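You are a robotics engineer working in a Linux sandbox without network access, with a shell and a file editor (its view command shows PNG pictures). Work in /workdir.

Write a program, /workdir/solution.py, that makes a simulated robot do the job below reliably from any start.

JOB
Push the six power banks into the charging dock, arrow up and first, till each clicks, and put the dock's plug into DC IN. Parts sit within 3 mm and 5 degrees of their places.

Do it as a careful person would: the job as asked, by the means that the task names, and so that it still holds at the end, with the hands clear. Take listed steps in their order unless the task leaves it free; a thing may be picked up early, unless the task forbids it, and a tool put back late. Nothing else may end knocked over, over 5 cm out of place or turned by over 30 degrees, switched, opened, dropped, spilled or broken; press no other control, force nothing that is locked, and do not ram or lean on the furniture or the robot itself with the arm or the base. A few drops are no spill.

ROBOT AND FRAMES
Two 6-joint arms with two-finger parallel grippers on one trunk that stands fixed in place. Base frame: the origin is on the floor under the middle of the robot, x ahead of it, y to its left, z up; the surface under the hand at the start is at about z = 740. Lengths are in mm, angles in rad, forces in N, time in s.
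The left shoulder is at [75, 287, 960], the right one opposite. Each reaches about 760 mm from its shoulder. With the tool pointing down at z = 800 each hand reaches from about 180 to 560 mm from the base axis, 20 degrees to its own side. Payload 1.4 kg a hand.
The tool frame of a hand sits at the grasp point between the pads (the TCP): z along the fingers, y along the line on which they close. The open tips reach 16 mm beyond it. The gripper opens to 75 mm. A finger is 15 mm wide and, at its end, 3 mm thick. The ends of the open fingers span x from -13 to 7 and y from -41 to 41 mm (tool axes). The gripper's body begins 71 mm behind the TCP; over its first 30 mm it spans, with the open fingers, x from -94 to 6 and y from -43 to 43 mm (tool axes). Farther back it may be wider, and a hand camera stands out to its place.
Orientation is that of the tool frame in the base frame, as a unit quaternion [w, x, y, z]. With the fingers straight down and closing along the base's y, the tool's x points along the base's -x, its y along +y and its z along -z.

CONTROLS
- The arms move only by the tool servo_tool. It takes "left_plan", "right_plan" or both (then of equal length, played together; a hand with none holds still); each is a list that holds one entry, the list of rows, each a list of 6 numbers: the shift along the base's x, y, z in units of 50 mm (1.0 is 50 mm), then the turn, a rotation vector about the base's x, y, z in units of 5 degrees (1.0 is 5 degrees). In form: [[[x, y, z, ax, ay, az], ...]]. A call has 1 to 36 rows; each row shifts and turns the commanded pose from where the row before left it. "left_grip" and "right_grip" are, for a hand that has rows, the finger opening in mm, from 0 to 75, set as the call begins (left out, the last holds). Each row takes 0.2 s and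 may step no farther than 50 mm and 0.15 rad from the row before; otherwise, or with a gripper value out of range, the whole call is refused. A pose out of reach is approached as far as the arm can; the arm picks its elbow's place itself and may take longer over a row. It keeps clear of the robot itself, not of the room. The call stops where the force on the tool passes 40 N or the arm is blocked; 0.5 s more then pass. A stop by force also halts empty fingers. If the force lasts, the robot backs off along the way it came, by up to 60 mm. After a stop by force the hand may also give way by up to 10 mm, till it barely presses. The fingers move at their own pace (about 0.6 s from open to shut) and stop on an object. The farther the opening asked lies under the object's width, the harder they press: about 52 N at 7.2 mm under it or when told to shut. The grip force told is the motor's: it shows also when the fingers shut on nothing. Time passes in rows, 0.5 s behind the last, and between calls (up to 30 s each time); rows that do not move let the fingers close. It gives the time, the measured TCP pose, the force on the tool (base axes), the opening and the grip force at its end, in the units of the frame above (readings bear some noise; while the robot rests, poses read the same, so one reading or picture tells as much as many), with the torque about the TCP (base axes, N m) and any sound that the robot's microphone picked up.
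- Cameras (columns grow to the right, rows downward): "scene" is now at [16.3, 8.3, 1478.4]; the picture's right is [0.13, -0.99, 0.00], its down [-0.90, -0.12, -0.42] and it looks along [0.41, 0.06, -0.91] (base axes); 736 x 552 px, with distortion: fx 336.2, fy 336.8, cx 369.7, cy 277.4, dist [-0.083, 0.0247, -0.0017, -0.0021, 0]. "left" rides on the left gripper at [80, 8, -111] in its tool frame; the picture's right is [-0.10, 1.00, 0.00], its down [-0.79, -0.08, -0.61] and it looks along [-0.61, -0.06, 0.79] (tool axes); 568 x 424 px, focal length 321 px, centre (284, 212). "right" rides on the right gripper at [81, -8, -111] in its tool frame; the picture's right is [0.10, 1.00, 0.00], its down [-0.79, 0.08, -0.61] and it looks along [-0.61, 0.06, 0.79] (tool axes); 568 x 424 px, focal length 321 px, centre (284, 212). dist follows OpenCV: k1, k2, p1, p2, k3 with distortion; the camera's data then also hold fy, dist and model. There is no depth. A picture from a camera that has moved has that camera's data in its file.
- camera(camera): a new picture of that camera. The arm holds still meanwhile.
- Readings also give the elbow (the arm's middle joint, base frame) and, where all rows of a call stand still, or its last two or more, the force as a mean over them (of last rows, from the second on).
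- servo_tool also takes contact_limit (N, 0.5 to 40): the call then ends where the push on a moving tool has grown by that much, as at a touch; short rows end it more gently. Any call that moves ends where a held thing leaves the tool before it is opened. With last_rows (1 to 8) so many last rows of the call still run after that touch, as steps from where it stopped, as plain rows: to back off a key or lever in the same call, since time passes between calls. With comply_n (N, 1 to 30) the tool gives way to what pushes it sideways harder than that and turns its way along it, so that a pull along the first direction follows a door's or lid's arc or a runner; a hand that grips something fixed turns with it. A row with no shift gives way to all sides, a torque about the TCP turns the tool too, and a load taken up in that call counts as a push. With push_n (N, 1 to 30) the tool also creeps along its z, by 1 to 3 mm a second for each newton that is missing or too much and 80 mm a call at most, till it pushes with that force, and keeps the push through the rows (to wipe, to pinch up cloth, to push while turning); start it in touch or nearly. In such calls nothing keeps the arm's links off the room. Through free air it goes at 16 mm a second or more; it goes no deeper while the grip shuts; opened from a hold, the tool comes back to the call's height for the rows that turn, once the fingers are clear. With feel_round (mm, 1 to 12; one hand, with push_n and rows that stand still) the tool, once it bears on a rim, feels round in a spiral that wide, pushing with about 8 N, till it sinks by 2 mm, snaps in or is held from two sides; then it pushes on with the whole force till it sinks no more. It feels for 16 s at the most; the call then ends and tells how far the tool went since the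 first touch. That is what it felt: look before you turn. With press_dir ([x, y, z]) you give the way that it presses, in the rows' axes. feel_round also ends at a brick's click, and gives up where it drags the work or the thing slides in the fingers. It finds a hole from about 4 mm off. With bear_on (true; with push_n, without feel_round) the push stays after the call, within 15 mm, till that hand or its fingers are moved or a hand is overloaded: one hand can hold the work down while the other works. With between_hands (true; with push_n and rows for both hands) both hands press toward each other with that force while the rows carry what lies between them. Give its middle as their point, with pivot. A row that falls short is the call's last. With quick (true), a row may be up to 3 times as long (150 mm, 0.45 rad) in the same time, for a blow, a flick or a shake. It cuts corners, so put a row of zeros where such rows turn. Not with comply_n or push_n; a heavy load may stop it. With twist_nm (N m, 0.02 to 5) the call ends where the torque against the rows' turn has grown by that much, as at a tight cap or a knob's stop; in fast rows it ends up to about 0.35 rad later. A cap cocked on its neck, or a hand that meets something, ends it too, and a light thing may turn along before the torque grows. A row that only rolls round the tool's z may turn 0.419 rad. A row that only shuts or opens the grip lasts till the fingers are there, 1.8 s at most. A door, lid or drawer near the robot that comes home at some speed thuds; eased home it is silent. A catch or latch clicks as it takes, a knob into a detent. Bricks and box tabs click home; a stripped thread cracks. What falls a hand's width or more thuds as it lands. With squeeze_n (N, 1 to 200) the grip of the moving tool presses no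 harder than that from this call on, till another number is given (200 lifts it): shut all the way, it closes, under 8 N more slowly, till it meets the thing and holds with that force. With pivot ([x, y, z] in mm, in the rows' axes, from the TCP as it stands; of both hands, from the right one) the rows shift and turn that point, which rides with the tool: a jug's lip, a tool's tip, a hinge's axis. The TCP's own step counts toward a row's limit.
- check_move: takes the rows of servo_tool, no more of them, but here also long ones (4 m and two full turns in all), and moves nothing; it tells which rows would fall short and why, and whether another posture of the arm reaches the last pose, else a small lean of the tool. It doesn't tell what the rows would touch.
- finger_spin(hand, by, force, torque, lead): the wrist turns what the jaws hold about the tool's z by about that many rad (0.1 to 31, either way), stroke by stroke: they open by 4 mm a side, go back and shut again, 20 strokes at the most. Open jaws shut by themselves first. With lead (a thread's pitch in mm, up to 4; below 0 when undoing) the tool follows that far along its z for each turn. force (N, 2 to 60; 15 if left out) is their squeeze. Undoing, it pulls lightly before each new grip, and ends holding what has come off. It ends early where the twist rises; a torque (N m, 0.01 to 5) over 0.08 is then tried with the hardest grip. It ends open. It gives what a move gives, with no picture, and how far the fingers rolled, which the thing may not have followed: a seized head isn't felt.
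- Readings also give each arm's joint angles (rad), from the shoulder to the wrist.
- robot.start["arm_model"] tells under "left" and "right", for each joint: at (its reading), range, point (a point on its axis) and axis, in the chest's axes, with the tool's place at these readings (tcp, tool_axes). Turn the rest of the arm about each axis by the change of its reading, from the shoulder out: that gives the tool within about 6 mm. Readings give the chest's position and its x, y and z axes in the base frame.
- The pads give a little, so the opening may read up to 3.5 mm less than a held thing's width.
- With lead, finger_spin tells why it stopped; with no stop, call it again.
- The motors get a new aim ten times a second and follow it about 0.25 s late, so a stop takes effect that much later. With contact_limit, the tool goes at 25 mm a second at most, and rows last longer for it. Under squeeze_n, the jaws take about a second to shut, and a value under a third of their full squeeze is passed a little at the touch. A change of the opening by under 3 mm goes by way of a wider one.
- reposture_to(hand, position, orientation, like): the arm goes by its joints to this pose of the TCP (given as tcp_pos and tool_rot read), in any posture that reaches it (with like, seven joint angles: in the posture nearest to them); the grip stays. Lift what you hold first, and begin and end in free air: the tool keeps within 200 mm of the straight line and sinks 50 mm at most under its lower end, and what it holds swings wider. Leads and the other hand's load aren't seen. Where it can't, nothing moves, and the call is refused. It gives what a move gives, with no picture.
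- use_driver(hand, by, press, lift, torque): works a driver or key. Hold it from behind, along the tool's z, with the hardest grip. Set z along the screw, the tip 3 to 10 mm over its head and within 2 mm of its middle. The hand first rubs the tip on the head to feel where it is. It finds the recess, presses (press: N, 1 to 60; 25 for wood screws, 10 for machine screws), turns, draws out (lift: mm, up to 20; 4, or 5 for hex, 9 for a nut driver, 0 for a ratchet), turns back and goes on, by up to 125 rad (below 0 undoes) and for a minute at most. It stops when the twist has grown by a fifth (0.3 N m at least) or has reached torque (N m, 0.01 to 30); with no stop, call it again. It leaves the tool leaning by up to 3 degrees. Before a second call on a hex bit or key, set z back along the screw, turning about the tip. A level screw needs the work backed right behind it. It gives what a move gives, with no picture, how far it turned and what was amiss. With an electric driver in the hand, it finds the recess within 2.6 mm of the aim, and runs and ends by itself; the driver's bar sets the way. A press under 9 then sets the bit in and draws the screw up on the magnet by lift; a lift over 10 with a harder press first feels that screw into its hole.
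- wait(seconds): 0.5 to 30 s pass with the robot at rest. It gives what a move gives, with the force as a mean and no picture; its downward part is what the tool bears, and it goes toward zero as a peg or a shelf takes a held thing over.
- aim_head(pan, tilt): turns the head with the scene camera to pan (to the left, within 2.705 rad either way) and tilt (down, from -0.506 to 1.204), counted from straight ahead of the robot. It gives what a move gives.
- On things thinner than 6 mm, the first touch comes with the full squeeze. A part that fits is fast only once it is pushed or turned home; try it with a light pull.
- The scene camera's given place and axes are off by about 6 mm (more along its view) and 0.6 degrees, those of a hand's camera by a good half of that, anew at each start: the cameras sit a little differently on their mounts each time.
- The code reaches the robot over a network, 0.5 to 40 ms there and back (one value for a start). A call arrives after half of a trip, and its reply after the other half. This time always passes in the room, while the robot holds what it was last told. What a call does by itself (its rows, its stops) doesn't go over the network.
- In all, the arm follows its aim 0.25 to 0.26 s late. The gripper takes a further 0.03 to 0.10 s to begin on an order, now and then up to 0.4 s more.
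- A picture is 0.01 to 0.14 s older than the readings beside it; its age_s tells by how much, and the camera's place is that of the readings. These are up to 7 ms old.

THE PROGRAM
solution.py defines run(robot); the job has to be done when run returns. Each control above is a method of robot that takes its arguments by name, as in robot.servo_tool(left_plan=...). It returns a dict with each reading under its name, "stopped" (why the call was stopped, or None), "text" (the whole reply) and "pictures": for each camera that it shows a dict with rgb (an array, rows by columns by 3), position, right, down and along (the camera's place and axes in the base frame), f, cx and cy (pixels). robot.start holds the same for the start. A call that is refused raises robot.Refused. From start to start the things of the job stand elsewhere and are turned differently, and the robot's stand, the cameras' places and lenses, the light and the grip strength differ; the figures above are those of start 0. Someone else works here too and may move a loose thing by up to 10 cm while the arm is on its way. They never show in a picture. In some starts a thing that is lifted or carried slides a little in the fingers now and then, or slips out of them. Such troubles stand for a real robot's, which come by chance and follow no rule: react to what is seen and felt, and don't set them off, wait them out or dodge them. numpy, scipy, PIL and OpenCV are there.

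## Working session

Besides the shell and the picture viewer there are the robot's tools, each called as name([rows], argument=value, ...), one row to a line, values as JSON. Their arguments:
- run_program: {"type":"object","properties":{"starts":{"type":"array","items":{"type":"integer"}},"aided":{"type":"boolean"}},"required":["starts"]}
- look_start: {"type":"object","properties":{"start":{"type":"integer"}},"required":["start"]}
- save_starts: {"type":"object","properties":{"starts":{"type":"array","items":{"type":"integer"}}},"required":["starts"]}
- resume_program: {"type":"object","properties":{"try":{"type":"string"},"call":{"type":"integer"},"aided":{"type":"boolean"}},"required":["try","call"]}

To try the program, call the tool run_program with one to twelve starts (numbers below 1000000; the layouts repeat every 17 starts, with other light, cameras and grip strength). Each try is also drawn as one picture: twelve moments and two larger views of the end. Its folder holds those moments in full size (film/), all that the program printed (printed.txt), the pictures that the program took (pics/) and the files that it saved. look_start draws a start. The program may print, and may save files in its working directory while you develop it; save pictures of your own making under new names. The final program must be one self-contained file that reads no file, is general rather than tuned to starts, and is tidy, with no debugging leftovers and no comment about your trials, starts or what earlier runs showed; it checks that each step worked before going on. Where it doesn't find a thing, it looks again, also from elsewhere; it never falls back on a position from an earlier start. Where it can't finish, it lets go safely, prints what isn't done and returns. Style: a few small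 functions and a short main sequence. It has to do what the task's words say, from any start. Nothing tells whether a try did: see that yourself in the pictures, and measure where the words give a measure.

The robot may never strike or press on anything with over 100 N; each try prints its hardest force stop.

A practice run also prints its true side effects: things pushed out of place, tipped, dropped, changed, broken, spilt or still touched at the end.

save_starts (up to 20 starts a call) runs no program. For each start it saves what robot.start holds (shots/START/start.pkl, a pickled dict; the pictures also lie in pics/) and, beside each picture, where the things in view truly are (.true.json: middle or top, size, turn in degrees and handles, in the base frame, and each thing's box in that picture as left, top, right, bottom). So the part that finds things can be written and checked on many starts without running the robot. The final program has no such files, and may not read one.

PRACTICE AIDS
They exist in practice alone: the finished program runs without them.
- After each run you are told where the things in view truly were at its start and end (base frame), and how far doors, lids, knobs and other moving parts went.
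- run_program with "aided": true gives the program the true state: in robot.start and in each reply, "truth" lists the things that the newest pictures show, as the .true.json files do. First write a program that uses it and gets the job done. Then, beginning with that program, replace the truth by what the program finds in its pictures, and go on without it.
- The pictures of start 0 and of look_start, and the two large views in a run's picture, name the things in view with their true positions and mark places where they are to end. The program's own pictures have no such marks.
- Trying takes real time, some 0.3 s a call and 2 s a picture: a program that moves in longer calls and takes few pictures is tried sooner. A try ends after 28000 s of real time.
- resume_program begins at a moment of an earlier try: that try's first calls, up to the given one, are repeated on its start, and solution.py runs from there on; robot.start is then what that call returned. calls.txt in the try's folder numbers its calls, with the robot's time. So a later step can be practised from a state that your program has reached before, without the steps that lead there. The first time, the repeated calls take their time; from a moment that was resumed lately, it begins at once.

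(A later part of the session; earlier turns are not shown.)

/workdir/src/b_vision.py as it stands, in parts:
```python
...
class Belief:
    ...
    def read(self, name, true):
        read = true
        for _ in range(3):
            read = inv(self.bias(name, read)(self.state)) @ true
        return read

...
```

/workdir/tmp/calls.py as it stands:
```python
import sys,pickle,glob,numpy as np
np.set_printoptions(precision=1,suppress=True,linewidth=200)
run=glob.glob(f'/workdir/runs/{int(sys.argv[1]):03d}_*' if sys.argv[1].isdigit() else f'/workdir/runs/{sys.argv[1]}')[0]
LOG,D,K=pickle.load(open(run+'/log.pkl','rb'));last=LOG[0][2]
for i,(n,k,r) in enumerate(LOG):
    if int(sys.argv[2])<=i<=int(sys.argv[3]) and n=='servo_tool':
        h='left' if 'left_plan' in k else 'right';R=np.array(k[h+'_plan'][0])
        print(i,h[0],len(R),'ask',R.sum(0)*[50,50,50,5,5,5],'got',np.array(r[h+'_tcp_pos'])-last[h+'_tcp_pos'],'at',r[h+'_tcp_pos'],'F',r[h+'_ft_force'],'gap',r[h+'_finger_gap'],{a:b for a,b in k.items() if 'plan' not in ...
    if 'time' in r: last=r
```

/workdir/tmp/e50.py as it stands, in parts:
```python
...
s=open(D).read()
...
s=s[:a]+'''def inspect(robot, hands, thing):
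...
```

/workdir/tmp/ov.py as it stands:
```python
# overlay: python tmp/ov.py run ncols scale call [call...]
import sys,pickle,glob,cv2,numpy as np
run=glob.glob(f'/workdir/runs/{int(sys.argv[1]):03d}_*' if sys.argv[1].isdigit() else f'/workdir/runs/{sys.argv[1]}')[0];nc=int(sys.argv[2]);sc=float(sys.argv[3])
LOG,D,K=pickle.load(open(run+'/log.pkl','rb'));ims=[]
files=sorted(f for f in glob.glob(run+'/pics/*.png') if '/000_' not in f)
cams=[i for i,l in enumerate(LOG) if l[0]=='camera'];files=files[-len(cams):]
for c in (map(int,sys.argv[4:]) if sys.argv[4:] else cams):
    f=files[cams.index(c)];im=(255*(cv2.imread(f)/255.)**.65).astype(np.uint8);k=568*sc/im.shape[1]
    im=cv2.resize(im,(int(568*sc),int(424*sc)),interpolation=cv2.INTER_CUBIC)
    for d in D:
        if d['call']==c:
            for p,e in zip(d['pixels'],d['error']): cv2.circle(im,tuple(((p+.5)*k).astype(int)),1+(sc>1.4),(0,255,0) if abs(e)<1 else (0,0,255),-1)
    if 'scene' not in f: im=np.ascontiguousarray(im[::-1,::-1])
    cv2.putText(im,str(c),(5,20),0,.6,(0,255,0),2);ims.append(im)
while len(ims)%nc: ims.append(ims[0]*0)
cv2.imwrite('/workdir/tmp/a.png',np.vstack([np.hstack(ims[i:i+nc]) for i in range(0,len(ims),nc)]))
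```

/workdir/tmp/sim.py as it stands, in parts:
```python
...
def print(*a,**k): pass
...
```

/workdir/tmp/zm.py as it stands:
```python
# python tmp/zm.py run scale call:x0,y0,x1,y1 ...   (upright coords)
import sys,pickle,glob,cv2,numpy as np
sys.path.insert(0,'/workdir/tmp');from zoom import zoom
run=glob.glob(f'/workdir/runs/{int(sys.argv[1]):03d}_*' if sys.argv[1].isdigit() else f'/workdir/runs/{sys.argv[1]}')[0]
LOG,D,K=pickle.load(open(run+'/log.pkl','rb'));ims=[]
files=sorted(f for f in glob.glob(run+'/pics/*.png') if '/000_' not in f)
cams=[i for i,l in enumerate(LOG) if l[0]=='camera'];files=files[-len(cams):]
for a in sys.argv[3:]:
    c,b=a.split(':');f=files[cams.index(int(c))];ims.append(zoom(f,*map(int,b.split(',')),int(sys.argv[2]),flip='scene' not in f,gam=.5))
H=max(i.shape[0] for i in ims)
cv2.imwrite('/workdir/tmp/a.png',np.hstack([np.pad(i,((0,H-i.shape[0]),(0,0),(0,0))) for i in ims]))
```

run_program(starts=[205,192,193,194,195,196,197,198,222,204,207,188])

```text
start 205: the program ran to its end; ended at 499 s after 214 calls; force stops 0; side effects: none; picture: runs/032_start205/film.png
truly, at the start (base frame, mm): rental power bank middle [393.0, 520.0, 749.0], turned -19.0 degrees; rental power bank middle [291.0, 556.0, 749.0], turned -41.0 degrees; rental power bank middle [348.0, 308.0, 749.0], turned -35.0 degrees; rental power bank middle [292.0, 435.0, 749.0], turned -47.0 degrees; rental power bank middle [541.0, 160.0, 749.0], turned 35.0 degrees; rental power bank middle [502.0, 61.0, 749.0], turned -109.0 degrees; dock plug middle [657.0, 108.0, 747.0], turned -49.0 degrees
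truly, at the end (base frame, mm): rental power bank middle [494.0, 313.0, 774.0], turned -45.0 degrees; rental power bank middle [494.0, 313.0, 822.0], turned -45.0 degrees; rental power bank middle [439.0, 368.0, 774.0], turned -45.0 degrees; rental power bank middle [549.0, 258.0, 822.0], turned -45.0 degrees; rental power bank middle [439.0, 368.0, 822.0], turned -45.0 degrees; rental power bank middle [549.0, 258.0, 774.0], turned -45.0 degrees; dock plug middle [578.0, 194.0, 798.0], turned -46.0 degrees
All six power banks and the plug have clicked home.

start 192: the program ran to its end; ended at 667 s after 257 calls; force stops 0; side effects: none; picture: runs/032_start192/film.png
truly, at the start (base frame, mm): rental power bank middle [424.0, 58.0, 749.0], turned -71.0 degrees; rental power bank middle [406.0, 190.0, 749.0], turned -91.0 degrees; rental power bank middle [275.0, -7.0, 749.0], turned -82.0 degrees; rental power bank middle [240.0, 170.0, 749.0], turned -115.0 degrees; rental power bank middle [223.0, -129.0, 749.0], turned 11.0 degrees; rental power bank middle [244.0, -322.0, 749.0], turned 154.0 degrees; dock plug middle [422.0, -384.0, 747.0], turned -92.0 degrees; dock cord middle [428.0, -493.0, 743.0]
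truly, at the end (base frame, mm): rental power bank middle [421.0, -50.0, 774.0], turned -90.0 degrees; rental power bank middle [421.0, -128.0, 774.0], turned -90.0 degrees; rental power bank middle [421.0, -206.0, 774.0], turned -90.0 degrees; rental power bank middle [421.0, -206.0, 822.0], turned -90.0 degrees; rental power bank middle [421.0, -128.0, 822.0], turned -90.0 degrees; rental power bank middle [421.0, -50.0, 822.0], turned -90.0 degrees; dock plug middle [395.0, -272.0, 799.0], turned -90.0 degrees; dock cord middle [435.0, -432.0, 753.0]
advance: the power bank does not lie as it seemed to
All six power banks and the plug have clicked home.

start 193: the program ran to its end; ended at 697 s after 312 calls; force stops 1, the hardest at 42 N; side effects: none; picture: runs/032_start193/film.png
truly, at the start (base frame, mm): rental power bank middle [569.0, 288.0, 749.0], turned -101.0 degrees; rental power bank middle [534.0, 412.0, 749.0], turned -107.0 degrees; rental power bank middle [330.0, 241.0, 749.0], turned -55.0 degrees; rental power bank middle [382.0, 375.0, 749.0], turned -90.0 degrees; rental power bank middle [375.0, 95.0, 749.0], turned -24.0 degrees; rental power bank middle [392.0, -78.0, 749.0], turned -157.0 degrees; dock plug middle [466.0, -215.0, 747.0], turned -92.0 degrees; dock cord middle [514.0, -309.0, 743.0]
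truly, at the end (base frame, mm): rental power bank middle [521.0, 150.0, 774.0], turned -90.0 degrees; rental power bank middle [521.0, 72.0, 822.0], turned -90.0 degrees; rental power bank middle [521.0, -6.0, 822.0], turned -90.0 degrees; rental power bank middle [521.0, 150.0, 822.0], turned -90.0 degrees; rental power bank middle [521.0, 72.0, 774.0], turned -90.0 degrees; rental power bank middle [521.0, -6.0, 774.0], turned -90.0 degrees; dock plug middle [495.0, -72.0, 797.0], turned -91.0 degrees
advance: the power bank does not lie as it seemed to
advance: the power bank has left the fingers
advance: the right arm was stopped: stopped in row 5 (right hand): the force on the tool passed its limit at 42 N (the readings are from after the stop); the commanded pose is now the measured one
recover: there is no free spot within reach
recover: there is no free spot within reach
recover: there is no free spot within reach
advance: there is no room for the hand at the plug
All six power banks and the plug have clicked home.

start 194: the program ran to its end; ended at 589 s after 234 calls; force stops 0; side effects: none; picture: runs/032_start194/film.png
truly, at the start (base frame, mm): rental power bank middle [543.0, 132.0, 749.0], turned -54.0 degrees; rental power bank middle [614.0, 242.0, 749.0], turned -111.0 degrees; rental power bank middle [388.0, 77.0, 749.0], turned -50.0 degrees; rental power bank middle [398.0, 256.0, 749.0], turned -83.0 degrees; rental power bank middle [399.0, -64.0, 749.0], turned -26.0 degrees; rental power bank middle [403.0, -203.0, 749.0], turned -166.0 degrees; dock cord middle [526.0, -440.0, 743.0]
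truly, at the end (base frame, mm): rental power bank middle [521.0, 0.0, 774.0], turned -90.0 degrees; rental power bank middle [521.0, -78.0, 822.0], turned -90.0 degrees; rental power bank middle [521.0, 0.0, 822.0], turned -90.0 degrees; rental power bank middle [521.0, -156.0, 822.0], turned -90.0 degrees; rental power bank middle [521.0, -78.0, 774.0], turned -90.0 degrees; rental power bank middle [521.0, -156.0, 774.0], turned -90.0 degrees; dock plug middle [495.0, -222.0, 799.0], turned -89.0 degrees
advance: there is no room for the hand at the power bank
advance: the power bank has left the fingers
All six power banks and the plug have clicked home.

start 195: the program ran to its end; ended at 651 s after 253 calls; force stops 0; side effects: none; picture: runs/032_start195/film.png
truly, at the start (base frame, mm): rental power bank middle [523.0, 188.0, 749.0], turned -116.0 degrees; rental power bank middle [519.0, 295.0, 749.0], turned -76.0 degrees; rental power bank middle [220.0, 112.0, 749.0], turned -70.0 degrees; rental power bank middle [365.0, 361.0, 749.0], turned -100.0 degrees; rental power bank middle [299.0, -16.0, 749.0], turned 22.0 degrees; rental power bank middle [368.0, -215.0, 749.0], turned -142.0 degrees; dock plug middle [419.0, -312.0, 747.0], turned -88.0 degrees; dock cord middle [427.0, -403.0, 743.0]
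truly, at the end (base frame, mm): rental power bank middle [421.0, -106.0, 774.0], turned -90.0 degrees; rental power bank middle [421.0, 50.0, 822.0], turned -90.0 degrees; rental power bank middle [421.0, -106.0, 822.0], turned -90.0 degrees; rental power bank middle [421.0, -28.0, 822.0], turned -90.0 degrees; rental power bank middle [421.0, -28.0, 774.0], turned -90.0 degrees; rental power bank middle [421.0, 50.0, 774.0], turned -90.0 degrees; dock plug middle [396.0, -172.0, 798.0], turned -89.0 degrees; dock cord middle [436.0, -328.0, 752.0]
advance: the power bank does not lie as it seemed to
All six power banks and the plug have clicked home.

start 196: the program ran to its end; ended at 633 s after 238 calls; force stops 0; side effects: none; picture: runs/032_start196/film.png
truly, at the start (base frame, mm): rental power bank middle [448.0, 142.0, 749.0], turned -89.0 degrees; rental power bank middle [493.0, 283.0, 749.0], turned -96.0 degrees; rental power bank middle [227.0, 87.0, 749.0], turned -73.0 degrees; rental power bank middle [363.0, 298.0, 749.0], turned -71.0 degrees; rental power bank middle [327.0, -150.0, 749.0], turned -8.0 degrees; rental power bank middle [237.0, -174.0, 749.0], turned -164.0 degrees; dock plug middle [429.0, -382.0, 747.0], turned -87.0 degrees; dock cord middle [429.0, -461.0, 743.0]
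truly, at the end (base frame, mm): rental power bank middle [421.0, -78.0, 774.0], turned -90.0 degrees; rental power bank middle [421.0, -156.0, 774.0], turned -90.0 degrees; rental power bank middle [421.0, -156.0, 822.0], turned -90.0 degrees; rental power bank middle [421.0, 0.0, 822.0], turned -90.0 degrees; rental power bank middle [421.0, 0.0, 774.0], turned -90.0 degrees; rental power bank middle [421.0, -78.0, 822.0], turned -90.0 degrees; dock plug middle [395.0, -222.0, 799.0], turned -90.0 degrees; dock cord middle [437.0, -376.0, 752.0]
advance: the power bank does not lie as it seemed to
All six power banks and the plug have clicked home.

start 197: the program ran to its end; ended at 816 s after 283 calls; force stops 0; side effects: none; picture: runs/032_start197/film.png
truly, at the start (base frame, mm): rental power bank middle [494.0, 261.0, 749.0], turned -98.0 degrees; rental power bank middle [587.0, 355.0, 749.0], turned -112.0 degrees; rental power bank middle [368.0, 166.0, 749.0], turned -63.0 degrees; rental power bank middle [318.0, 325.0, 749.0], turned -81.0 degrees; rental power bank middle [382.0, -87.0, 749.0], turned -18.0 degrees; rental power bank middle [275.0, -46.0, 749.0], turned -147.0 degrees; dock plug middle [462.0, -261.0, 747.0], turned -93.0 degrees; dock cord middle [475.0, -352.0, 743.0]
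truly, at the end (base frame, mm): rental power bank middle [471.0, -56.0, 774.0], turned -90.0 degrees; rental power bank middle [471.0, 100.0, 822.0], turned -90.0 degrees; rental power bank middle [471.0, 22.0, 774.0], turned -90.0 degrees; rental power bank middle [471.0, -56.0, 822.0], turned -90.0 degrees; rental power bank middle [471.0, 100.0, 774.0], turned -90.0 degrees; rental power bank middle [471.0, 22.0, 822.0], turned -90.0 degrees; dock plug middle [445.0, -122.0, 799.0], turned -91.0 degrees
advance: the plug doesn't go into DC IN
All six power banks and the plug have clicked home.

start 198: the program ran to its end; ended at 647 s after 227 calls; force stops 0; side effects: none; picture: runs/032_start198/film.png
truly, at the start (base frame, mm): rental power bank middle [538.0, 130.0, 749.0], turned -120.0 degrees; rental power bank middle [591.0, 255.0, 749.0], turned -115.0 degrees; rental power bank middle [285.0, 61.0, 749.0], turned -82.0 degrees; rental power bank middle [394.0, 272.0, 749.0], turned -130.0 degrees; rental power bank middle [363.0, -92.0, 749.0], turned -5.0 degrees; rental power bank middle [309.0, -294.0, 749.0], turned -172.0 degrees; dock plug middle [466.0, -394.0, 747.0], turned -97.0 degrees
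truly, at the end (base frame, mm): rental power bank middle [471.0, 0.0, 774.0], turned -90.0 degrees; rental power bank middle [471.0, -78.0, 822.0], turned -90.0 degrees; rental power bank middle [471.0, -156.0, 822.0], turned -90.0 degrees; rental power bank middle [471.0, 0.0, 822.0], turned -90.0 degrees; rental power bank middle [471.0, -78.0, 774.0], turned -90.0 degrees; rental power bank middle [471.0, -156.0, 774.0], turned -90.0 degrees; dock plug middle [444.0, -222.0, 799.0], turned -90.0 degrees
advance: the power bank does not lie as it seemed to
advance: the left arm falls short of its way
All six power banks and the plug have clicked home.

start 222: the program ran to its end; ended at 527 s after 232 calls; force stops 0; side effects: none; picture: runs/032_start222/film.png
truly, at the start (base frame, mm): rental power bank middle [393.0, 520.0, 749.0], turned -19.0 degrees; rental power bank middle [291.0, 556.0, 749.0], turned -41.0 degrees; rental power bank middle [348.0, 308.0, 749.0], turned -35.0 degrees; rental power bank middle [292.0, 435.0, 749.0], turned -47.0 degrees; rental power bank middle [541.0, 160.0, 749.0], turned 35.0 degrees; rental power bank middle [502.0, 61.0, 749.0], turned -109.0 degrees; dock plug middle [657.0, 108.0, 747.0], turned -49.0 degrees
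truly, at the end (base frame, mm): rental power bank middle [494.0, 313.0, 774.0], turned -45.0 degrees; rental power bank middle [494.0, 313.0, 822.0], turned -45.0 degrees; rental power bank middle [439.0, 368.0, 774.0], turned -45.0 degrees; rental power bank middle [549.0, 258.0, 822.0], turned -45.0 degrees; rental power bank middle [439.0, 368.0, 822.0], turned -45.0 degrees; rental power bank middle [549.0, 258.0, 774.0], turned -45.0 degrees; dock plug middle [578.0, 193.0, 799.0], turned -46.0 degrees
advance: the power bank does not lie as it seemed to
All six power banks and the plug have clicked home.

start 204: the program ran to its end; ended at 566 s after 218 calls; force stops 0; side effects: none; picture: runs/032_start204/film.png
truly, at the start (base frame, mm): rental power bank middle [438.0, 203.0, 749.0], turned -77.0 degrees; rental power bank middle [498.0, 333.0, 749.0], turned -100.0 degrees; rental power bank middle [277.0, 131.0, 749.0], turned -50.0 degrees; rental power bank middle [327.0, 329.0, 749.0], turned -119.0 degrees; rental power bank middle [212.0, -15.0, 749.0], turned -13.0 degrees; rental power bank middle [344.0, -48.0, 749.0], turned -169.0 degrees; dock plug middle [365.0, -269.0, 747.0], turned -89.0 degrees; dock cord middle [415.0, -390.0, 743.0]; dock leaflet middle [654.0, -20.0, 873.0], turned -81.0 degrees
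truly, at the end (base frame, mm): rental power bank middle [421.0, -28.0, 774.0], turned -90.0 degrees; rental power bank middle [421.0, 50.0, 822.0], turned -90.0 degrees; rental power bank middle [421.0, -28.0, 822.0], turned -90.0 degrees; rental power bank middle [421.0, -106.0, 774.0], turned -90.0 degrees; rental power bank middle [421.0, -106.0, 822.0], turned -90.0 degrees; rental power bank middle [421.0, 50.0, 774.0], turned -90.0 degrees; dock plug middle [395.0, -172.0, 799.0], turned -90.0 degrees; dock cord middle [434.0, -332.0, 753.0]
All six power banks and the plug have clicked home.

start 207: the program ran to its end; ended at 698 s after 273 calls; force stops 0; side effects: none; picture: runs/032_start207/film.png
truly, at the start (base frame, mm): rental power bank middle [421.0, 156.0, 749.0], turned -96.0 degrees; rental power bank middle [451.0, 267.0, 749.0], turned -101.0 degrees; rental power bank middle [317.0, 73.0, 749.0], turned -85.0 degrees; rental power bank middle [231.0, 210.0, 749.0], turned -75.0 degrees; rental power bank middle [311.0, -90.0, 749.0], turned -33.0 degrees; rental power bank middle [316.0, -239.0, 749.0], turned -174.0 degrees; dock plug middle [412.0, -346.0, 747.0], turned -95.0 degrees; dock leaflet middle [623.0, -14.0, 873.0], turned -91.0 degrees; dock cord middle [426.0, -447.0, 743.0]
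truly, at the end (base frame, mm): rental power bank middle [421.0, 0.0, 822.0], turned -90.0 degrees; rental power bank middle [421.0, -78.0, 822.0], turned -90.0 degrees; rental power bank middle [421.0, 0.0, 774.0], turned -90.0 degrees; rental power bank middle [421.0, -156.0, 822.0], turned -90.0 degrees; rental power bank middle [421.0, -78.0, 774.0], turned -90.0 degrees; rental power bank middle [421.0, -156.0, 774.0], turned -90.0 degrees; dock plug middle [395.0, -222.0, 799.0], turned -90.0 degrees; dock cord middle [435.0, -380.0, 753.0]
All six power banks and the plug have clicked home.

start 188: the program ran to its end; ended at 551 s after 228 calls; force stops 0; side effects: none; picture: runs/032_start188/film.png
truly, at the start (base frame, mm): rental power bank middle [393.0, 520.0, 749.0], turned -19.0 degrees; rental power bank middle [291.0, 556.0, 749.0], turned -41.0 degrees; rental power bank middle [348.0, 308.0, 749.0], turned -35.0 degrees; rental power bank middle [292.0, 435.0, 749.0], turned -47.0 degrees; rental power bank middle [541.0, 160.0, 749.0], turned 35.0 degrees; rental power bank middle [502.0, 61.0, 749.0], turned -109.0 degrees; dock plug middle [657.0, 108.0, 747.0], turned -49.0 degrees
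truly, at the end (base frame, mm): rental power bank middle [494.0, 313.0, 774.0], turned -45.0 degrees; rental power bank middle [494.0, 313.0, 822.0], turned -45.0 degrees; rental power bank middle [439.0, 368.0, 774.0], turned -45.0 degrees; rental power bank middle [549.0, 258.0, 822.0], turned -45.0 degrees; rental power bank middle [439.0, 368.0, 822.0], turned -45.0 degrees; rental power bank middle [549.0, 258.0, 774.0], turned -45.0 degrees; dock plug middle [578.0, 194.0, 798.0], turned -46.0 degrees
advance: the left arm falls short of its way
All six power banks and the plug have clicked home.
```

```bash
cd /workdir; grep -n "PLAN DC IN" -A100 runs/032_start193/notes.txt | grep -v "slide (np" | cut -c1-190 | head -70; for s in 198 188; do echo == $s; grep -B7 -A5 "falls short" runs/032_start$s/notes.txt | cut -c1-170; done; echo == 197;  grep -n "PLAN DC IN" -A130 runs/032_start197/notes.txt | grep -v "slide (np" | cut -c1-150 | head -60
```

```text
149:[189] PLAN DC IN right 12.17 [ 461. -214.    0.] grasp [ -6.   0.   5.   0. -38.   0.] False
150-[192] lying [np.float64(0.89), np.float64(0.82)] [ 1.6   1.25  0.21 -0.01 -0.01 -1.8 ]
151-[194] lying [np.float64(0.85), np.float64(0.77)] [ 0.58  0.36  0.05 -0.01  0.   -0.73]
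152-[196] down [0.57 0.32 0.99 0.07 0.34 0.01]
153-[197] gap 12.70
154-[199] held 0.58 26 [-6.1   1.2   0.3  -0.81 33.44 -0.2 ]
155-[201] align False [-17.64  -0.03  -7.6   -2.23   0.38   1.31]
159-[205] align False [-4.93 -0.03  1.24  0.15 -0.1   0.34]
162-[208] align False [-4.05  0.71  0.95 -0.13  0.    0.14]
165-[211] align False [-3.35 -0.36  2.01  0.04 -0.08 -0.3 ]
167-[213] align False [-4.25  0.31  1.15  0.05 -0.    0.28]
169-[215] align True [-3.57 -0.96  1.45  0.04  0.01 -0.29]
170-[216] slide (5,) [ 0.06  0.12 -2.89 -0.85  0.58  0.35] [-9.9, -0.4, 4.0]
171-[217] STOP stopped in row 17 (right hand): the force on the tool changed by as much as was asked; the commanded pose now 
172-[217] press 10 [ -0.62  -2.4  -12.42  -2.98   2.72   0.4 ] [-1.2, -1.8, 1.4] stopped in row 17 
173-[218] slide (-12,) [-5.95 -1.39 -0.9  -1.28 -1.64  0.13] [-4.8, -4.1, 19.5]
174-[219] align False [-5.95 -1.39 -0.9  -1.28 -1.64  0.13]
178-[223] align False [-3.75 -0.56  2.11  0.06 -0.09 -0.14]
181-[226] align False [-3.34 -0.11  2.6  -0.03 -0.24 -0.21]
183-[228] align False [-3.87  0.6   2.24 -0.03  0.17 -0.2 ]
185-[230] align False [-3.57 -0.05  1.54 -0.04  0.16  0.21]
187-[232] align False [-4.55 -0.2   1.81  0.02 -0.09  0.12]
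189-[234] align True [-4.74  0.21  3.12  0.02 -0.09  0.12]
190-[235] slide (5,) [ 0.64 -0.49 -2.49 -0.72  0.75  0.17] [-12.7, -2.3, 4.1]
191-[236] STOP stopped in row 32 (right hand): the force on the tool changed by as much as was asked; the commanded pose now 
192-[236] press 10 [  2.52  -2.55 -16.21  -3.23   4.53   0.97] [-6.9, 1.3, 2.7] stopped in row 32 
193-[237] STOP stopped in row 5 (right hand): the force on the tool passed its limit at 42 N (the readings are from after the
194-[237] SETBACK advance the right arm was stopped: stopped in row 5 (right hand): the force on the tool passed its limit at 42 N (the readings are from after the stop); the commanded pose 
196-[239] SETBACK recover there is no free spot within reach 
198-[240] SETBACK recover there is no free spot within reach 
200-[241] SETBACK recover there is no free spot within reach 
201-[242] STOP stopped in row 2 (right hand): the force on the tool changed by as much as was asked; the commanded pose now l
202-[243] STOP stopped in row 2 (right hand): the force on the tool changed by as much as was asked; the commanded pose now l
203-[247] survey {'power bank': 0, 'plug': 1} []
204-[250] survey {'power bank': 0, 'plug': 1} [[472, -66, 17]]
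205:[250] PLAN DC IN left 6.77 [472. -66.  17.] grasp [ -6.   0.   5.   0. -42.   0.] False
206-[253] lying [np.float64(0.6)] [ 3.39 -0.15  0.16  0.   -0.   -3.05]
207-[255] lying [np.float64(0.5)] [4.41 0.56 0.14 0.   0.   1.34]
208-[255] SETBACK advance there is no room for the hand at the plug 
209-[259] survey {'power bank': 0, 'plug': 1} []
210-[262] survey {'power bank': 0, 'plug': 1} []
211-[265] survey {'power bank': 0, 'plug': 1} []
212-[268] survey {'power bank': 0, 'plug': 1} []
213-[271] survey {'power bank': 0, 'plug': 1} []
214-[274] survey {'power bank': 0, 'plug': 1} [[473, -67, 14]]
215-[277] inspect 0.67 [473. -67. 747.   0.  -0.  14.] [473. -66. 747.   0.  -0.  13.]
216-[277] inspect 0.00 [ 435. -211.  747.    0.    0.  156.] [ 435. -211.  747.    0.    0.  156.]
217-[277] inspect 0.33 [ 455.  -67.  747.   -0.   -0. -174.] [ 454.  -66.  747.    0.   -0. -176.]
218-[277] inspect 0.31 [ 413.  -87.  747.   -0.   -0. -150.] [ 410.  -83.  747.   -0.   -0. -141.]
219:[278] PLAN DC IN left 1.06 [473. -66.  13.] grasp [ -6.   0.   8.   8. -42.  -3.] False
220-[281] lying [np.float64(0.6)] [ 3.8   0.21  0.17 -0.   -0.   -0.55]
221-[283] lying [np.float64(0.31), np.float64(0.37)] [ 2.41 -0.03  0.19 -0.    0.   -0.16]
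222-[285] down [-1.   -0.49 -0.34  0.08  0.2   0.01]
223-[286] gap 12.70
224-[288] held 0.48 -40 [ 2.72 -0.09  0.86  0.54  9.53  0.25]
225-[290] align False [-15.46   1.3  -10.29  -0.13   0.23   0.22]
228-[293] align True [-3.05 -0.82  2.    0.02 -0.17 -0.53]
231-[296] align False [-4.49  0.44  1.32 -0.08 -0.03 -0.17]
233-[298] align False [-4.09 -0.86  0.88 -0.05  0.12  0.36]
235-[300] align False [-5.12  0.78  0.7   0.21 -0.12 -0.15]
237-[302] align True [-2.96 -1.24  2.48  0.01 -0.42 -0.31]
240-[305] align True [-4.7   0.94  1.72 -0.07  0.12  0.2 ]
241-[306] slide (5,) [ 2.62  1.11 -0.77  0.56  0.4   0.  ] [-2.9, 3.2, 1.2]
242-[307] HEARD snap
243-[307] press 10 [10.24  0.87 -0.1   0.67  0.8  -0.19] [-1.7, -1.6, 3.7] 
244-[308] STOP stopped in row 30 (left hand): the force on the tool changed by as much as was asked; the commanded pose now l
245-[308] press 13 [11.04  1.26 -0.32  0.18  4.29 -1.38] [-1.4, -2.2, 2.3] stopped in row 30 
== 198
[130] SETBACK advance the power bank does not lie as it seemed to 
[134] patches []
[134] survey {'power bank': 1, 'plug': 1} [[243, 39, 12]]
[137] inspect 0.67 [243.  42. 747.  17.   4.  12.] [246.  40. 745.   3.   1.  12.]
[138] PLAN slot 6 left 5.46 [246.  40.  12.] grasp [ 20.   0.   0.  11.  -0. 180.] [327.  45.  26.]
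[142] lying [np.float64(0.9), np.float64(0.4)] [-7.58 -0.82  0.45 -0.    0.15 -0.43]
[144] lying [np.float64(0.94), np.float64(0.95)] [ 0.05 -0.76  0.13 -0.    0.08  0.06]
[146] SETBACK advance the left arm falls short of its way 
[151] patches []
[151] survey {'power bank': 1, 'plug': 1} [[243, 39, 12], [469, -388, -6]]
[154] inspect 0.54 [243.  41. 749.  15.   5.  12.] [247.  38. 746.   1.   2.  12.]
[155] PLAN slot 6 right 3.75 [247.  38.  12.] grasp [30.  0. -0.  0. -4.  0.] [327.  79.  26.]
[158] lying [np.float64(0.94), np.float64(0.94)] [-1.93  0.29  0.33  0.    0.    0.18]
== 188
[178] gap 51.70
[179] slide (62.0,) [60.09  0.67 -0.53  0.08  0.11 -0.12] [-1.6, 0.2, -0.7]
[180] HEARD snap
[180] press 9 [67.39 -1.    0.27 -0.26 -0.07 -0.4 ] [3.5, 3.3, 3.0] 
[184] survey {'power bank': 0, 'plug': 1} [[657, 113, 25]]
[184] PLAN DC IN left 11.91 [657. 113.  25.] grasp [ -3.   0.   5.   0. -42.   0.] False
[187] lying [np.float64(0.34), np.float64(0.87)] [-0.98 -0.87  0.16  0.   -0.   16.32]
[188] SETBACK advance the left arm falls short of its way 
[192] survey {'power bank': 0, 'plug': 1} [[657, 112, 26]]
[195] inspect 0.78 [657. 112. 747.   0.  -0.  26.] [657. 111. 747.  -0.   0.  41.]
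[195] inspect 0.25 [703.  -6. 747.   0.   0.  36.] [702.  -3. 747.   0.  -0.  34.]
[195] inspect 0.35 [ 599.   58.  747.   -0.   -0. -126.] [ 596.   60.  747.   -0.   -0. -114.]
[195] inspect 0.33 [ 669.  -20.  747.   -0.   -0. -168.] [ 676.  -16.  747.    0.    0. -169.]
== 197
132:[179] PLAN DC IN right 12.17 [ 449. -259.   -5.] grasp [ -6.   0.   5.   0. -38.   0.] False
133-[182] lying [np.float64(0.75), np.float64(0.82)] [ 1.91 -1.59  0.03 -0.   -0.    1.71]
134-[184] lying [np.float64(0.79), np.float64(0.71)] [ 0.03 -0.6  -0.06 -0.    0.   -0.18]
135-[186] down [-0.05  0.28  0.62 -0.14 -0.13 -0.16]
136-[187] gap 12.80
137-[189] held 0.64 -8 [ 2.3   1.66 -0.3  -0.02 -1.38  1.52]
138-[191] align True [-15.03   0.72  -9.67   0.59  -0.53   0.51]
142-[195] align True [-4.31  0.98  0.64  0.11  0.1   0.22]
144-[197] align True [-3.95 -0.53  0.49 -0.06  0.24 -0.17]
145-[198] slide (5,) [ 2.82 -0.57  0.04 -0.09  0.86 -0.14] [-3.5, -1.1, 0.5]
146-[199] press 10 [ 3.33  1.35 -3.6  -0.08  2.68  0.63] [-3.5, -1.0, 0.3] 
147-[200] slide (-12,) [-13.3   -0.23  -5.55  -0.37   0.66   0.42] [2.3, 0.5, -1.7]
148-[201] align True [-13.58  -1.51  -6.1   -0.31   0.69   0.13]
151-[204] align True [-3.77  1.9   2.17  0.42 -0.27  0.34]
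153-[206] align True [-4.43  0.41  1.74 -0.06  0.36  0.33]
154-[207] slide (5,) [ 2.77 -0.25  0.79 -0.04  0.21  0.15] [-0.1, 0.1, 1.7]
155-[208] press 10 [ 5.75  0.34 -1.29 -0.36  1.1   0.35] [-0.9, 1.4, 1.7] 
156-[209] press 13 [10.41  0.5  -0.83 -0.55  1.    0.5 ] [-3.2, -0.7, 5.7] 
157-[210] slide (-12,) [-10.44   0.82  -1.08   0.1   -0.1    0.45] [1.6, -0.1, -1.1]
158-[211] align True [-10.24  -0.44  -1.04   0.04  -0.12   0.22]
160-[213] align True [-6.17  0.89  0.7   0.22 -0.31 -0.06]
162-[215] align True [-4.31 -0.34 -0.53 -0.36 -0.06 -0.12]
163-[216] slide (5,) [4.08 0.85 0.24 0.25 0.58 0.24] [-3.2, -1.4, 3.0]
164-[217] press 10 [8.22 1.03 1.01 0.39 1.43 0.58] [-2.9, -1.6, 3.4] 
165-[218] press 13 [ 9.43 -0.    1.34  0.07  2.68  0.91] [-6.7, -1.8, 7.9] 
166-[219] slide (-12,) [-10.42   1.1    1.58   0.08  -0.01   0.09] [4.0, 2.0, -1.3]
167-[220] align True [-10.44  -0.2    1.48  -0.03  -0.01  -0.1 ]
170-[223] align True [-4.32  1.57  1.39  0.31  0.12  0.15]
172-[225] align True [-3.76 -0.24  1.29  0.22  0.08  0.16]
173-[226] slide (5,) [ 4.67  0.6   2.2  -0.27  0.1   0.07] [-5.2, -0.8, 3.8]
174-[227] press 10 [ 8.45  0.9   2.39 -0.77  0.63  0.47] [-0.7, 0.5, 4.2] 
175-[228] press 13 [ 9.33  0.34  2.18 -1.63  1.48  0.88] [-2.7, 3.0, 7.1] 
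176-[229] slide (-12,) [-10.76   1.5    2.23  -0.6    0.16   0.37] [2.8, 1.2, -1.0]
177-[230] align True [-10.42   0.23   2.31  -0.69   0.13   0.2 ]
180-[233] align True [-4.71  1.71  3.43  0.18 -0.22  0.2 ]
182-[235] align True [-3.55  0.4   2.77  0.1   0.23  0.12]
183-[236] slide (5,) [ 4.78  0.69  3.27  0.13  0.1  -0.04] [-3.6, -2.0, 1.5]
184-[237] press 10 [ 8.29  0.7   3.39 -0.17  0.11  0.07] [-3.2, -0.1, 5.9] 
185-[238] press 13 [ 9.48  0.11  3.33 -0.63  0.85  0.38] [-4.8, -1.6, 6.7] 
186-[239] slide (-12,) [-11.25   0.7    3.09  -0.05  -0.1    0.2 ] [2.8, 1.4, -1.1]
187-[240] align True [-11.37  -0.65   2.76  -0.06  -0.01   0.  ]
189-[242] align True [-6.28  1.28 -0.08  0.03  0.09  0.21]
192-[245] align True [-3.67  0.03 -0.89  0.03 -0.01  0.01]
193-[246] slide (5,) [ 3.62 -1.03 -2.23 -0.09  0.37  0.01] [-2.3, -0.9, 0.6]
194-[247] press 10 [ 9.59  0.12  1.52 -0.57  0.28  0.28] [-10.7, -1.8, 15.5] 
195-[248] press 13 [11.2   0.25  2.35 -0.92  1.02  0.61] [-6.4, -1.3, 8.8] 
196-[249] slide (-12,) [-8.43 -0.03  2.42 -0.17 -0.59 -0.13] [2.2, 1.1, -1.4]
197-[249] SETBACK advance the plug doesn't go into DC IN 
199-[253] held 0.73 0 [-0.15 -0.12 -1.74 -0.23  9.33 -0.45]
200-[258] survey {'power bank': 0, 'plug': 1} [[448, -260, -6]]
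201-[261] inspect 0.80 [ 448. -260.  747.   -0.    0.   -6.] [ 447. -263.  747.   -0.    0.   -5.]
202-[261] inspect 0.80 [ 446. -262.  747.    0.    0.   -6.] [ 447. -263.  747.   -0.    0.   -5.]
203:[262] PLAN DC IN right 8.67 [ 447. -263.   -5.] grasp [ -6.   0.   5.   0. -38.   0.] False
204-[265] lying [np.float64(0.82), np.float64(0.79)] [ 2.98  1.02  0.06 -0.01  0.   -0.78]
205-[267] lying [np.float64(0.82), np.float64(0.82)] [-0.48 -0.78 -0.05  0.01 -0.    0.11]
206-[269] down [ 0.39  0.44 -0.28 -0.19  0.03 -0.02]
207-[270] gap 12.70
208-[272] held 0.64 0 [ 0.87  1.09 -0.18  0.46 -0.23  1.67]
209-[274] align True [-16.02   0.52 -10.26   0.25  -0.25   0.38]
211-[276] align True [-2.72  0.25  1.62 -0.31  0.09 -0.2 ]
```

```bash
cd /workdir && python tmp/ov.py 032_start193 3 0.85 199 201 215 219 253 288 && cp tmp/a.png tmp/b.png && python tmp/zm.py 032_start193 3 199:225,170,345,300 201:225,170,345,300 219:225,170,345,300 288:225,170,345,300 && python -c "
import cv2,numpy as np
a,b=cv2.imread('tmp/b.png'),cv2.imread('tmp/a.png');b=np.pad(b,((0,0),(0,a.shape[1]-b.shape[1]),(0,0)));cv2.imwrite('tmp/a.png',np.vstack([a,b]))"; python tmp/calls.py 032_start193 234 245; python tmp/calls.py 032_start198 143 148
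```

```text
235 r 6 ask [ 9.8 -0.  -0.9 -0.   0.1 -0.1] got [ 5.5 -0.6 -5. ] at [470.5, -72.4, 803.7] F [-12.7, -2.3, 4.1] gap 13.0 {}  t 516.2
236 r 36 ask [ 5.1 -0.5 -3.9 -1.8 -0.2  0.7] got [  2.4  -2.2 -11.3] at [472.9, -74.6, 792.4] F [-6.9, 1.3, 2.7] gap 13.0 {'contact_limit': 28} stopped in row 32 (right hand): the force on the tool changed by as mu t 530.9
237 r 5 ask [-15.1   2.6  -3.    3.2  -4.5  -1. ] got [-7.7  4.1 10.2] at [465.2, -70.5, 802.6] F [-0.5, -1.2, 1.3] gap 12.5 {} stopped in row 5 (right hand): the force on the tool passed its limit  t 532.4
238 l 2 ask [-0.  0. -0.  0. -0.  0.] got [0. 0. 0.] at [179.6, 544.1, 1022.2] F [-0.1, 0.2, 0.3] gap 74.8 {}  t 533.4
239 r 2 ask [-3.5 -1.5  0.4  2.7  1.  -1.9] got [-3.4 -2.4 -1.9] at [461.9, -72.9, 800.7] F [1.7, 1.3, -1.5] gap 12.5 {}  t 534.3
240 r 2 ask [-0.1  1.   0.  -0.6 -0.   0.1] got [-0.9  1.1 -0.7] at [461.0, -71.8, 800.0] F [-1.3, -2.1, 3.1] gap 12.5 {}  t 536.4
241 r 2 ask [ 0.8 -0.1 -0.1 -0.2 -0.3  0.2] got [ 0.5 -0.4 -0.5] at [461.5, -72.2, 799.5] F [-0.2, -1.0, -0.2] gap 12.5 {}  t 538.5
242 r 11 ask [  0.1   0.1 -45.9  -0.    0.   -0. ] got [0.5 0.5 0.5] at [462.0, -71.7, 800.0] F [0.9, 0.9, 2.0] gap 12.5 {'contact_limit': 8} stopped in row 2 (right hand): the force on the tool changed by as muc t 540.6
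243 r 11 ask [ -0.4  -0.4 -46.4   0.4   0.4  -0.2] got [0.5 0.7 0.2] at [462.5, -71.0, 800.2] F [-0.1, 0.3, 0.8] gap 12.5 {'contact_limit': 8} stopped in row 2 (right hand): the force on the tool changed by as muc t 541.6
244 r 4 ask [ 0.  0.  0. -0. -0. -0.] got [-0.9  0.  -0.2] at [461.6, -71.0, 800.0] F [0.7, 0.7, -1.7] gap 26.4 {'right_grip': 26.3}  t 543.1
245 r 5 ask [-12.1   0.   31.8  -0.    0.   -0. ] got [-11.2  -0.2  30.8] at [450.4, -71.2, 830.8] F [2.1, 0.1, -1.9] gap 26.4 {}  t 544.6
143 l 3 ask [ -8.   -1.2 -40.7   0.1   0.6  -0.5] got [ -5.9  -0.7 -34.7] at [260.2, 35.1, 793.6] F [1.2, -0.2, 1.1] gap 62.8 {'left_grip': 63.0}  t 433.8
145 l 2 ask [ -2.2  -0.9 -12.   -0.1   0.4   0.3] got [-0.1  0.1  0. ] at [260.1, 35.2, 793.6] F [0.8, 0.0, 1.1] gap 62.8 {}  t 434.9
146 l 8 ask [ -2.   -1.  -34.   -0.    0.3   0.3] got [-0.4  0.8 -2.1] at [259.7, 36.0, 791.5] F [-0.6, 3.6, 1.4] gap 62.8 {'contact_limit': 14}  t 435.8
147 l 5 ask [-0.   0.  24.9  0.   0.   0. ] got [-0.3 -0.2 23.7] at [259.4, 35.8, 815.2] F [-0.2, 0.1, -1.0] gap 62.8 {}  t 437.4
148 r 2 ask [-0. -0.  0. -0.  0.  0.] got [0. 0. 0.] at [178.6, -544.5, 1019.9] F [0.5, 0.5, -0.2] gap 74.9 {}  t 438.3
```

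View /workdir/tmp/a.png

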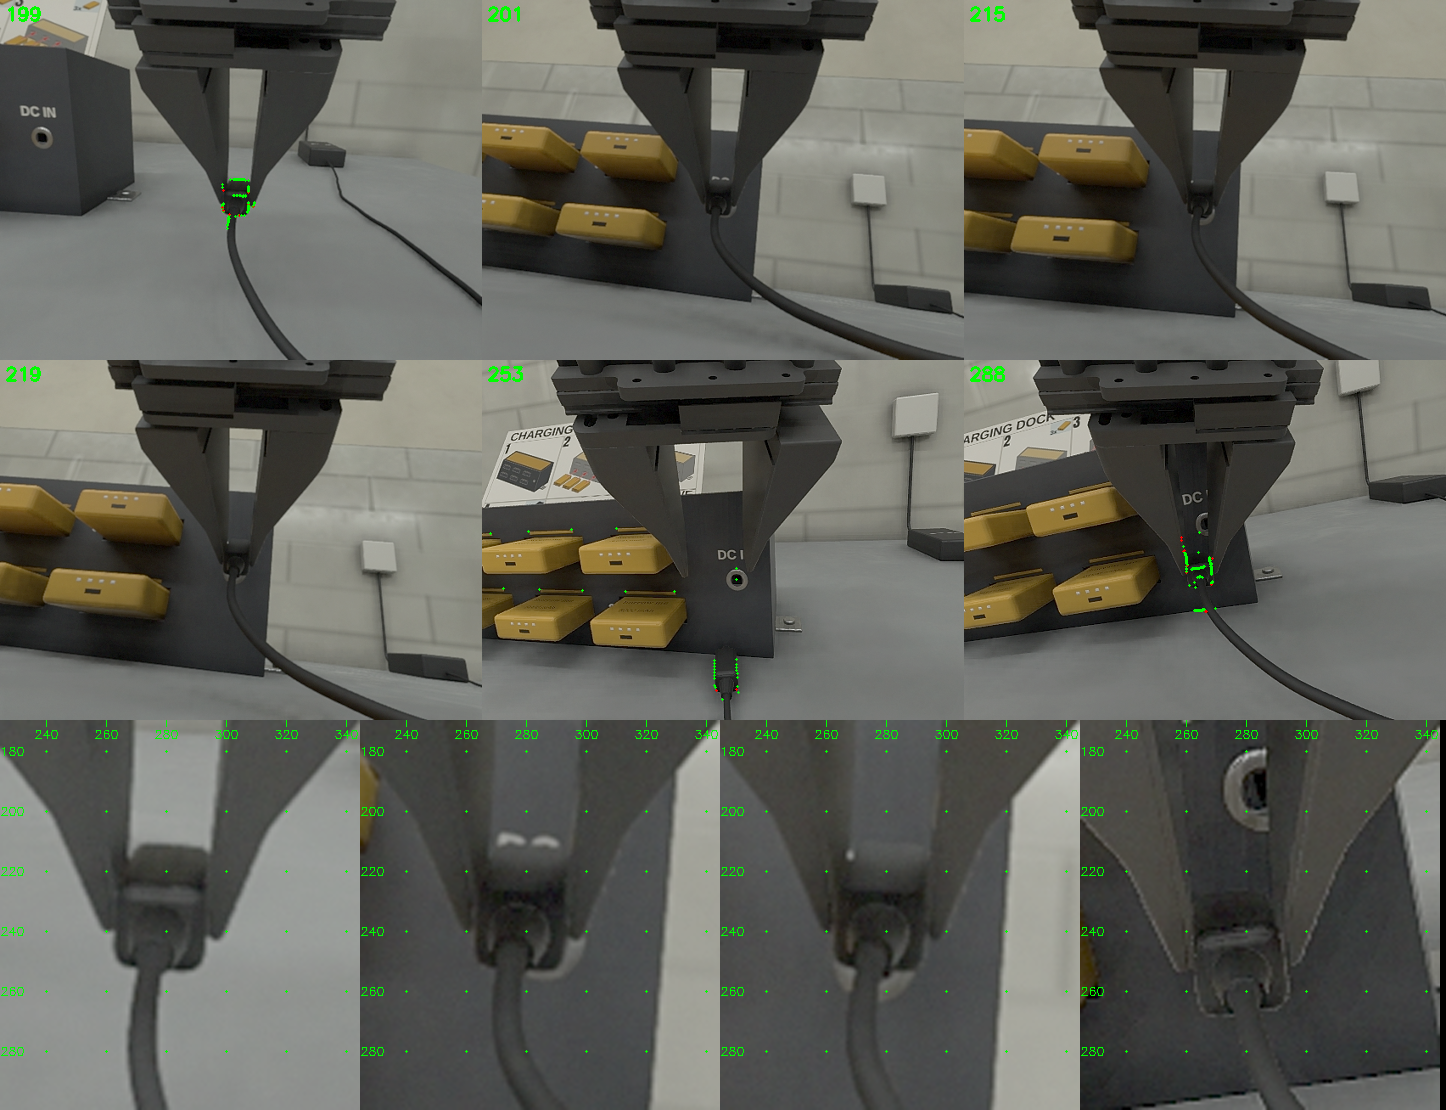

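```bash
cd /workdir && cat > tmp/t57.py <<'E'
import glob,re,numpy as np
np.set_printoptions(precision=1,suppress=True,linewidth=200)
def vec(l): return np.array(re.findall(r'\[([-\d\. e]+)\]',l[l.index(']')+1:])[0].split(),float)
R=[]
for run in sorted(glob.glob('runs/02[4-9]_*')+glob.glob('runs/03[0-9]_*')):
    try: t=open(run+'/notes.txt').read()
    except: continue
    for part in t.split('PLAN DC IN')[1:]:
        L=part.splitlines()[1:];held=[l for l in L if ' held ' in l]
        k=next((i for i,l in enumerate(L) if 'slide (5,)' in l),None)
        if k is None: continue
        a=vec(L[k-1]);s=vec(L[k]);P=[];ok=False
        for l in L[k+1:]:
            if 'slide' in l or 'SETBACK' in l: break
            if 'snap' in l: ok=True
            if ' press ' in l: P.append(vec(l))
        R.append((ok,a[2],run[5:],a[1:3],s[:3],P[0][:3] if P else None,P[-1][:3] if P else None,vec(held[0])[[0,1,2,4]]))
for r in sorted(R,key=lambda r:(r[0],r[1])):
    if not r[0]: print(*r)
ok=[r for r in R if r[0]];print(len(R),len(ok))
for i,n in ((3,'align'),(4,'slide'),(5,'p1'),(6,'p2'),(7,'held')):
    v=np.array([r[i] for r in ok]);print(n,v.mean(0),v.std(0))
z=np.array([r[1] for r in R]);o=np.array([r[0] for r in R])
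for lo,hi in((0,.6),(.6,1),(1,1.4),(1.4,3)): m=(z>=lo)&(z<hi);print(lo,m.sum(),o[m].mean())
z=np.array([r[4][2] for r in R])
for lo,hi in((-9,-1),(-1,0),(0,1),(1,2),(2,9)): m=(z>=lo)&(z<hi);print('slide z',lo,m.sum(),o[m].mean())
E
python tmp/t57.py
```

```text
False 0.37 027_start119 [0.1 0.4] [-1.4 -1.3 -1.6] [ 3.7 -0.4  0.6] [4.8 0.1 2.5] [-3.8  0.9 -0.6 -3.3]
False 0.49 032_start197 [-0.5  0.5] [ 2.8 -0.6  0. ] [ 3.3  1.4 -3.6] [ 3.3  1.4 -3.6] [ 2.3  1.7 -0.3 -1.4]
False 0.52 029_start123 [0.4 0.5] [ 2.1 -0.2  0.1] [6.9 0.5 1.4] [9.3 0.6 3. ] [ 2.1  0.   1.2 -0.6]
False 0.52 032_start207 [-0.5  0.5] [ 1.3  0.8 -0.7] [ 5.1  0.3 -0.3] [6.7 0.2 1.7] [ 1.6  0.7  0.4 -2. ]
False 0.59 025_start88 [0.1 0.6] [ 2.  -0.8 -0.7] [ 5.8  0.6 -1.2] [8.4 0.7 0.4] [ 2.1  0.6  0.6 -0.9]
False 0.82 030_start180 [0.3 0.8] [2.9 0.4 1.4] [ 5.3 -0.5 -0.7] [ 8.7 -0.3 -0.1] [ 1.5  1.1  0.4 -1.1]
False 0.84 024_start68 [0.4 0.8] [ 2.2  0.4 -0.2] [5.7 0.1 0.4] [ 6.2 -0.1  1.3] [-3.   1.2  1.1  1.2]
False 0.86 029_start175 [0.2 0.9] [-0.1 -0.5 -3.6] None None [ 1.2 -3.1  1.  -0.2]
False 0.9 030_start190 [-0.1  0.9] [ 1.3 -0.7 -0.9] [7.1 0.6 0.1] [8.9 0.7 0.5] [ 1.3  1.1  0.2 -1.9]
False 0.96 029_start173 [-0.3  1. ] [ 0.1 -2.4 -2.6] [ 0.1 -3.  -8.6] [ 0.1 -3.  -8.6] [ 1.2  0.8  0.4 -0.8]
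False 0.98 027_start105 [-0.7  1. ] [-4.  -0.3 -6.3] None None [1.6 0.4 0.  1.3]
False 0.99 032_start192 [0.7 1. ] [ 2.3  0.9 -0.3] [ 6.2  0.7 -0.6] [9.3 0.5 0.6] [ 1.1  0.   1.  -0.5]
False 1.1 030_start189 [-0.8  1.1] [ 1.4 -0.6  0.2] [ 6.2 -0.7  3.1] [6.6 0.2 4.9] [ 2.2  0.   1.5 -0.1]
False 1.15 029_start102 [-0.4  1.1] [ 3.1 -0.9 -1. ] [ 6.3 -1.7 -1.1] [ 8.2 -1.4 -1. ] [ 0.   0.1 -1.6 -0.1]
False 1.31 024_start72 [0.6 1.3] [1.4 0.1 0.1] [ 6.2 -0.3  0.4] [ 8.4 -0.8  2.3] [ 1.8  0.6  0.9 -0.7]
False 1.34 029_start123 [-0.5  1.3] [ 1.4 -0.8 -0.3] [ 6.8 -0.4  0.4] [ 8.9 -0.6  0.8] [ 0.5  0.1  0.5 -0.4]
False 1.39 028_start111 [0.6 1.4] [-0.7 -1.3 -3.2] None None [ 2.2 -0.  -0.7  0.4]
False 1.45 032_start193 [-1.   1.4] [ 0.1  0.1 -2.9] [ -0.6  -2.4 -12.4] [ -0.6  -2.4 -12.4] [-6.1  1.2  0.3 33.4]
False 1.53 024_start75 [-0.2  1.5] [ 1.4 -0.1 -0.4] [6.3 0.2 0.6] [ 8.6 -1.2  1.6] [ 0.3 -0.6  0.2  0.5]
False 1.56 029_start156 [-0.1  1.6] [-1.4 -1.1 -3.6] None None [ 2.3  0.   0.2 -0.1]
False 1.57 025_start80 [-0.1  1.6] [-0.1 -1.2 -2.8] [ 0.2  0.7 -8.6] [ 0.2  0.7 -8.6] [ 0.5  1.  -0.2  0.9]
False 1.57 028_start141 [0.4 1.6] [ 3.1  0.2 -0.3] [8.1 0.2 0.5] [10.9  0.5  0.9] [ 3.3 -0.4  0.  -0.4]
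False 1.67 030_start187 [-0.3  1.7] [ 3.8 -1.   1.5] [ 4.8  0.8 -0.7] [ 9.1 -0.1  0.5] [ 2.6  1.3 -3.6 -3.2]
False 1.69 032_start188 [-0.4  1.7] [-1.3 -1.6 -2.1] [-1.3 -1.3 -8.5] [-1.3 -1.3 -8.5] [ 0.2 -0.8 -0.3 -1.4]
90 66
align [0.1 1.1] [0.4 0.4]
slide [ 1.9  0.  -0.4] [0.9 0.6 0.4]
p1 [ 7.6 -0.2 -0.2] [1.2 0.9 0.9]
p2 [ 8.9 -0.3 -0.2] [1.7 0.9 1.4]
held [ 0.5  0.4 -0.1  0.2] [1.5 0.9 0.9 1.4]
0 15 0.6666666666666666
0.6 25 0.72
1 27 0.8148148148148148
1.4 23 0.6956521739130435
slide z -9 13 0.3076923076923077
slide z -1 62 0.8548387096774194
slide z 0 13 0.6923076923076923
slide z 1 2 0.0
slide z 2 0 nan/workdir/tmp/t57.py:26: RuntimeWarning: Mean of empty slice.
  for lo,hi in((-9,-1),(-1,0),(0,1),(1,2),(2,9)): m=(z>=lo)&(z<hi);print('slide z',lo,m.sum(),o[m].mean())
numpy/_core/_methods.py:144: RuntimeWarning: invalid value encountered in scalar divide
  ret = ret.dtype.type(ret / rcount)
```

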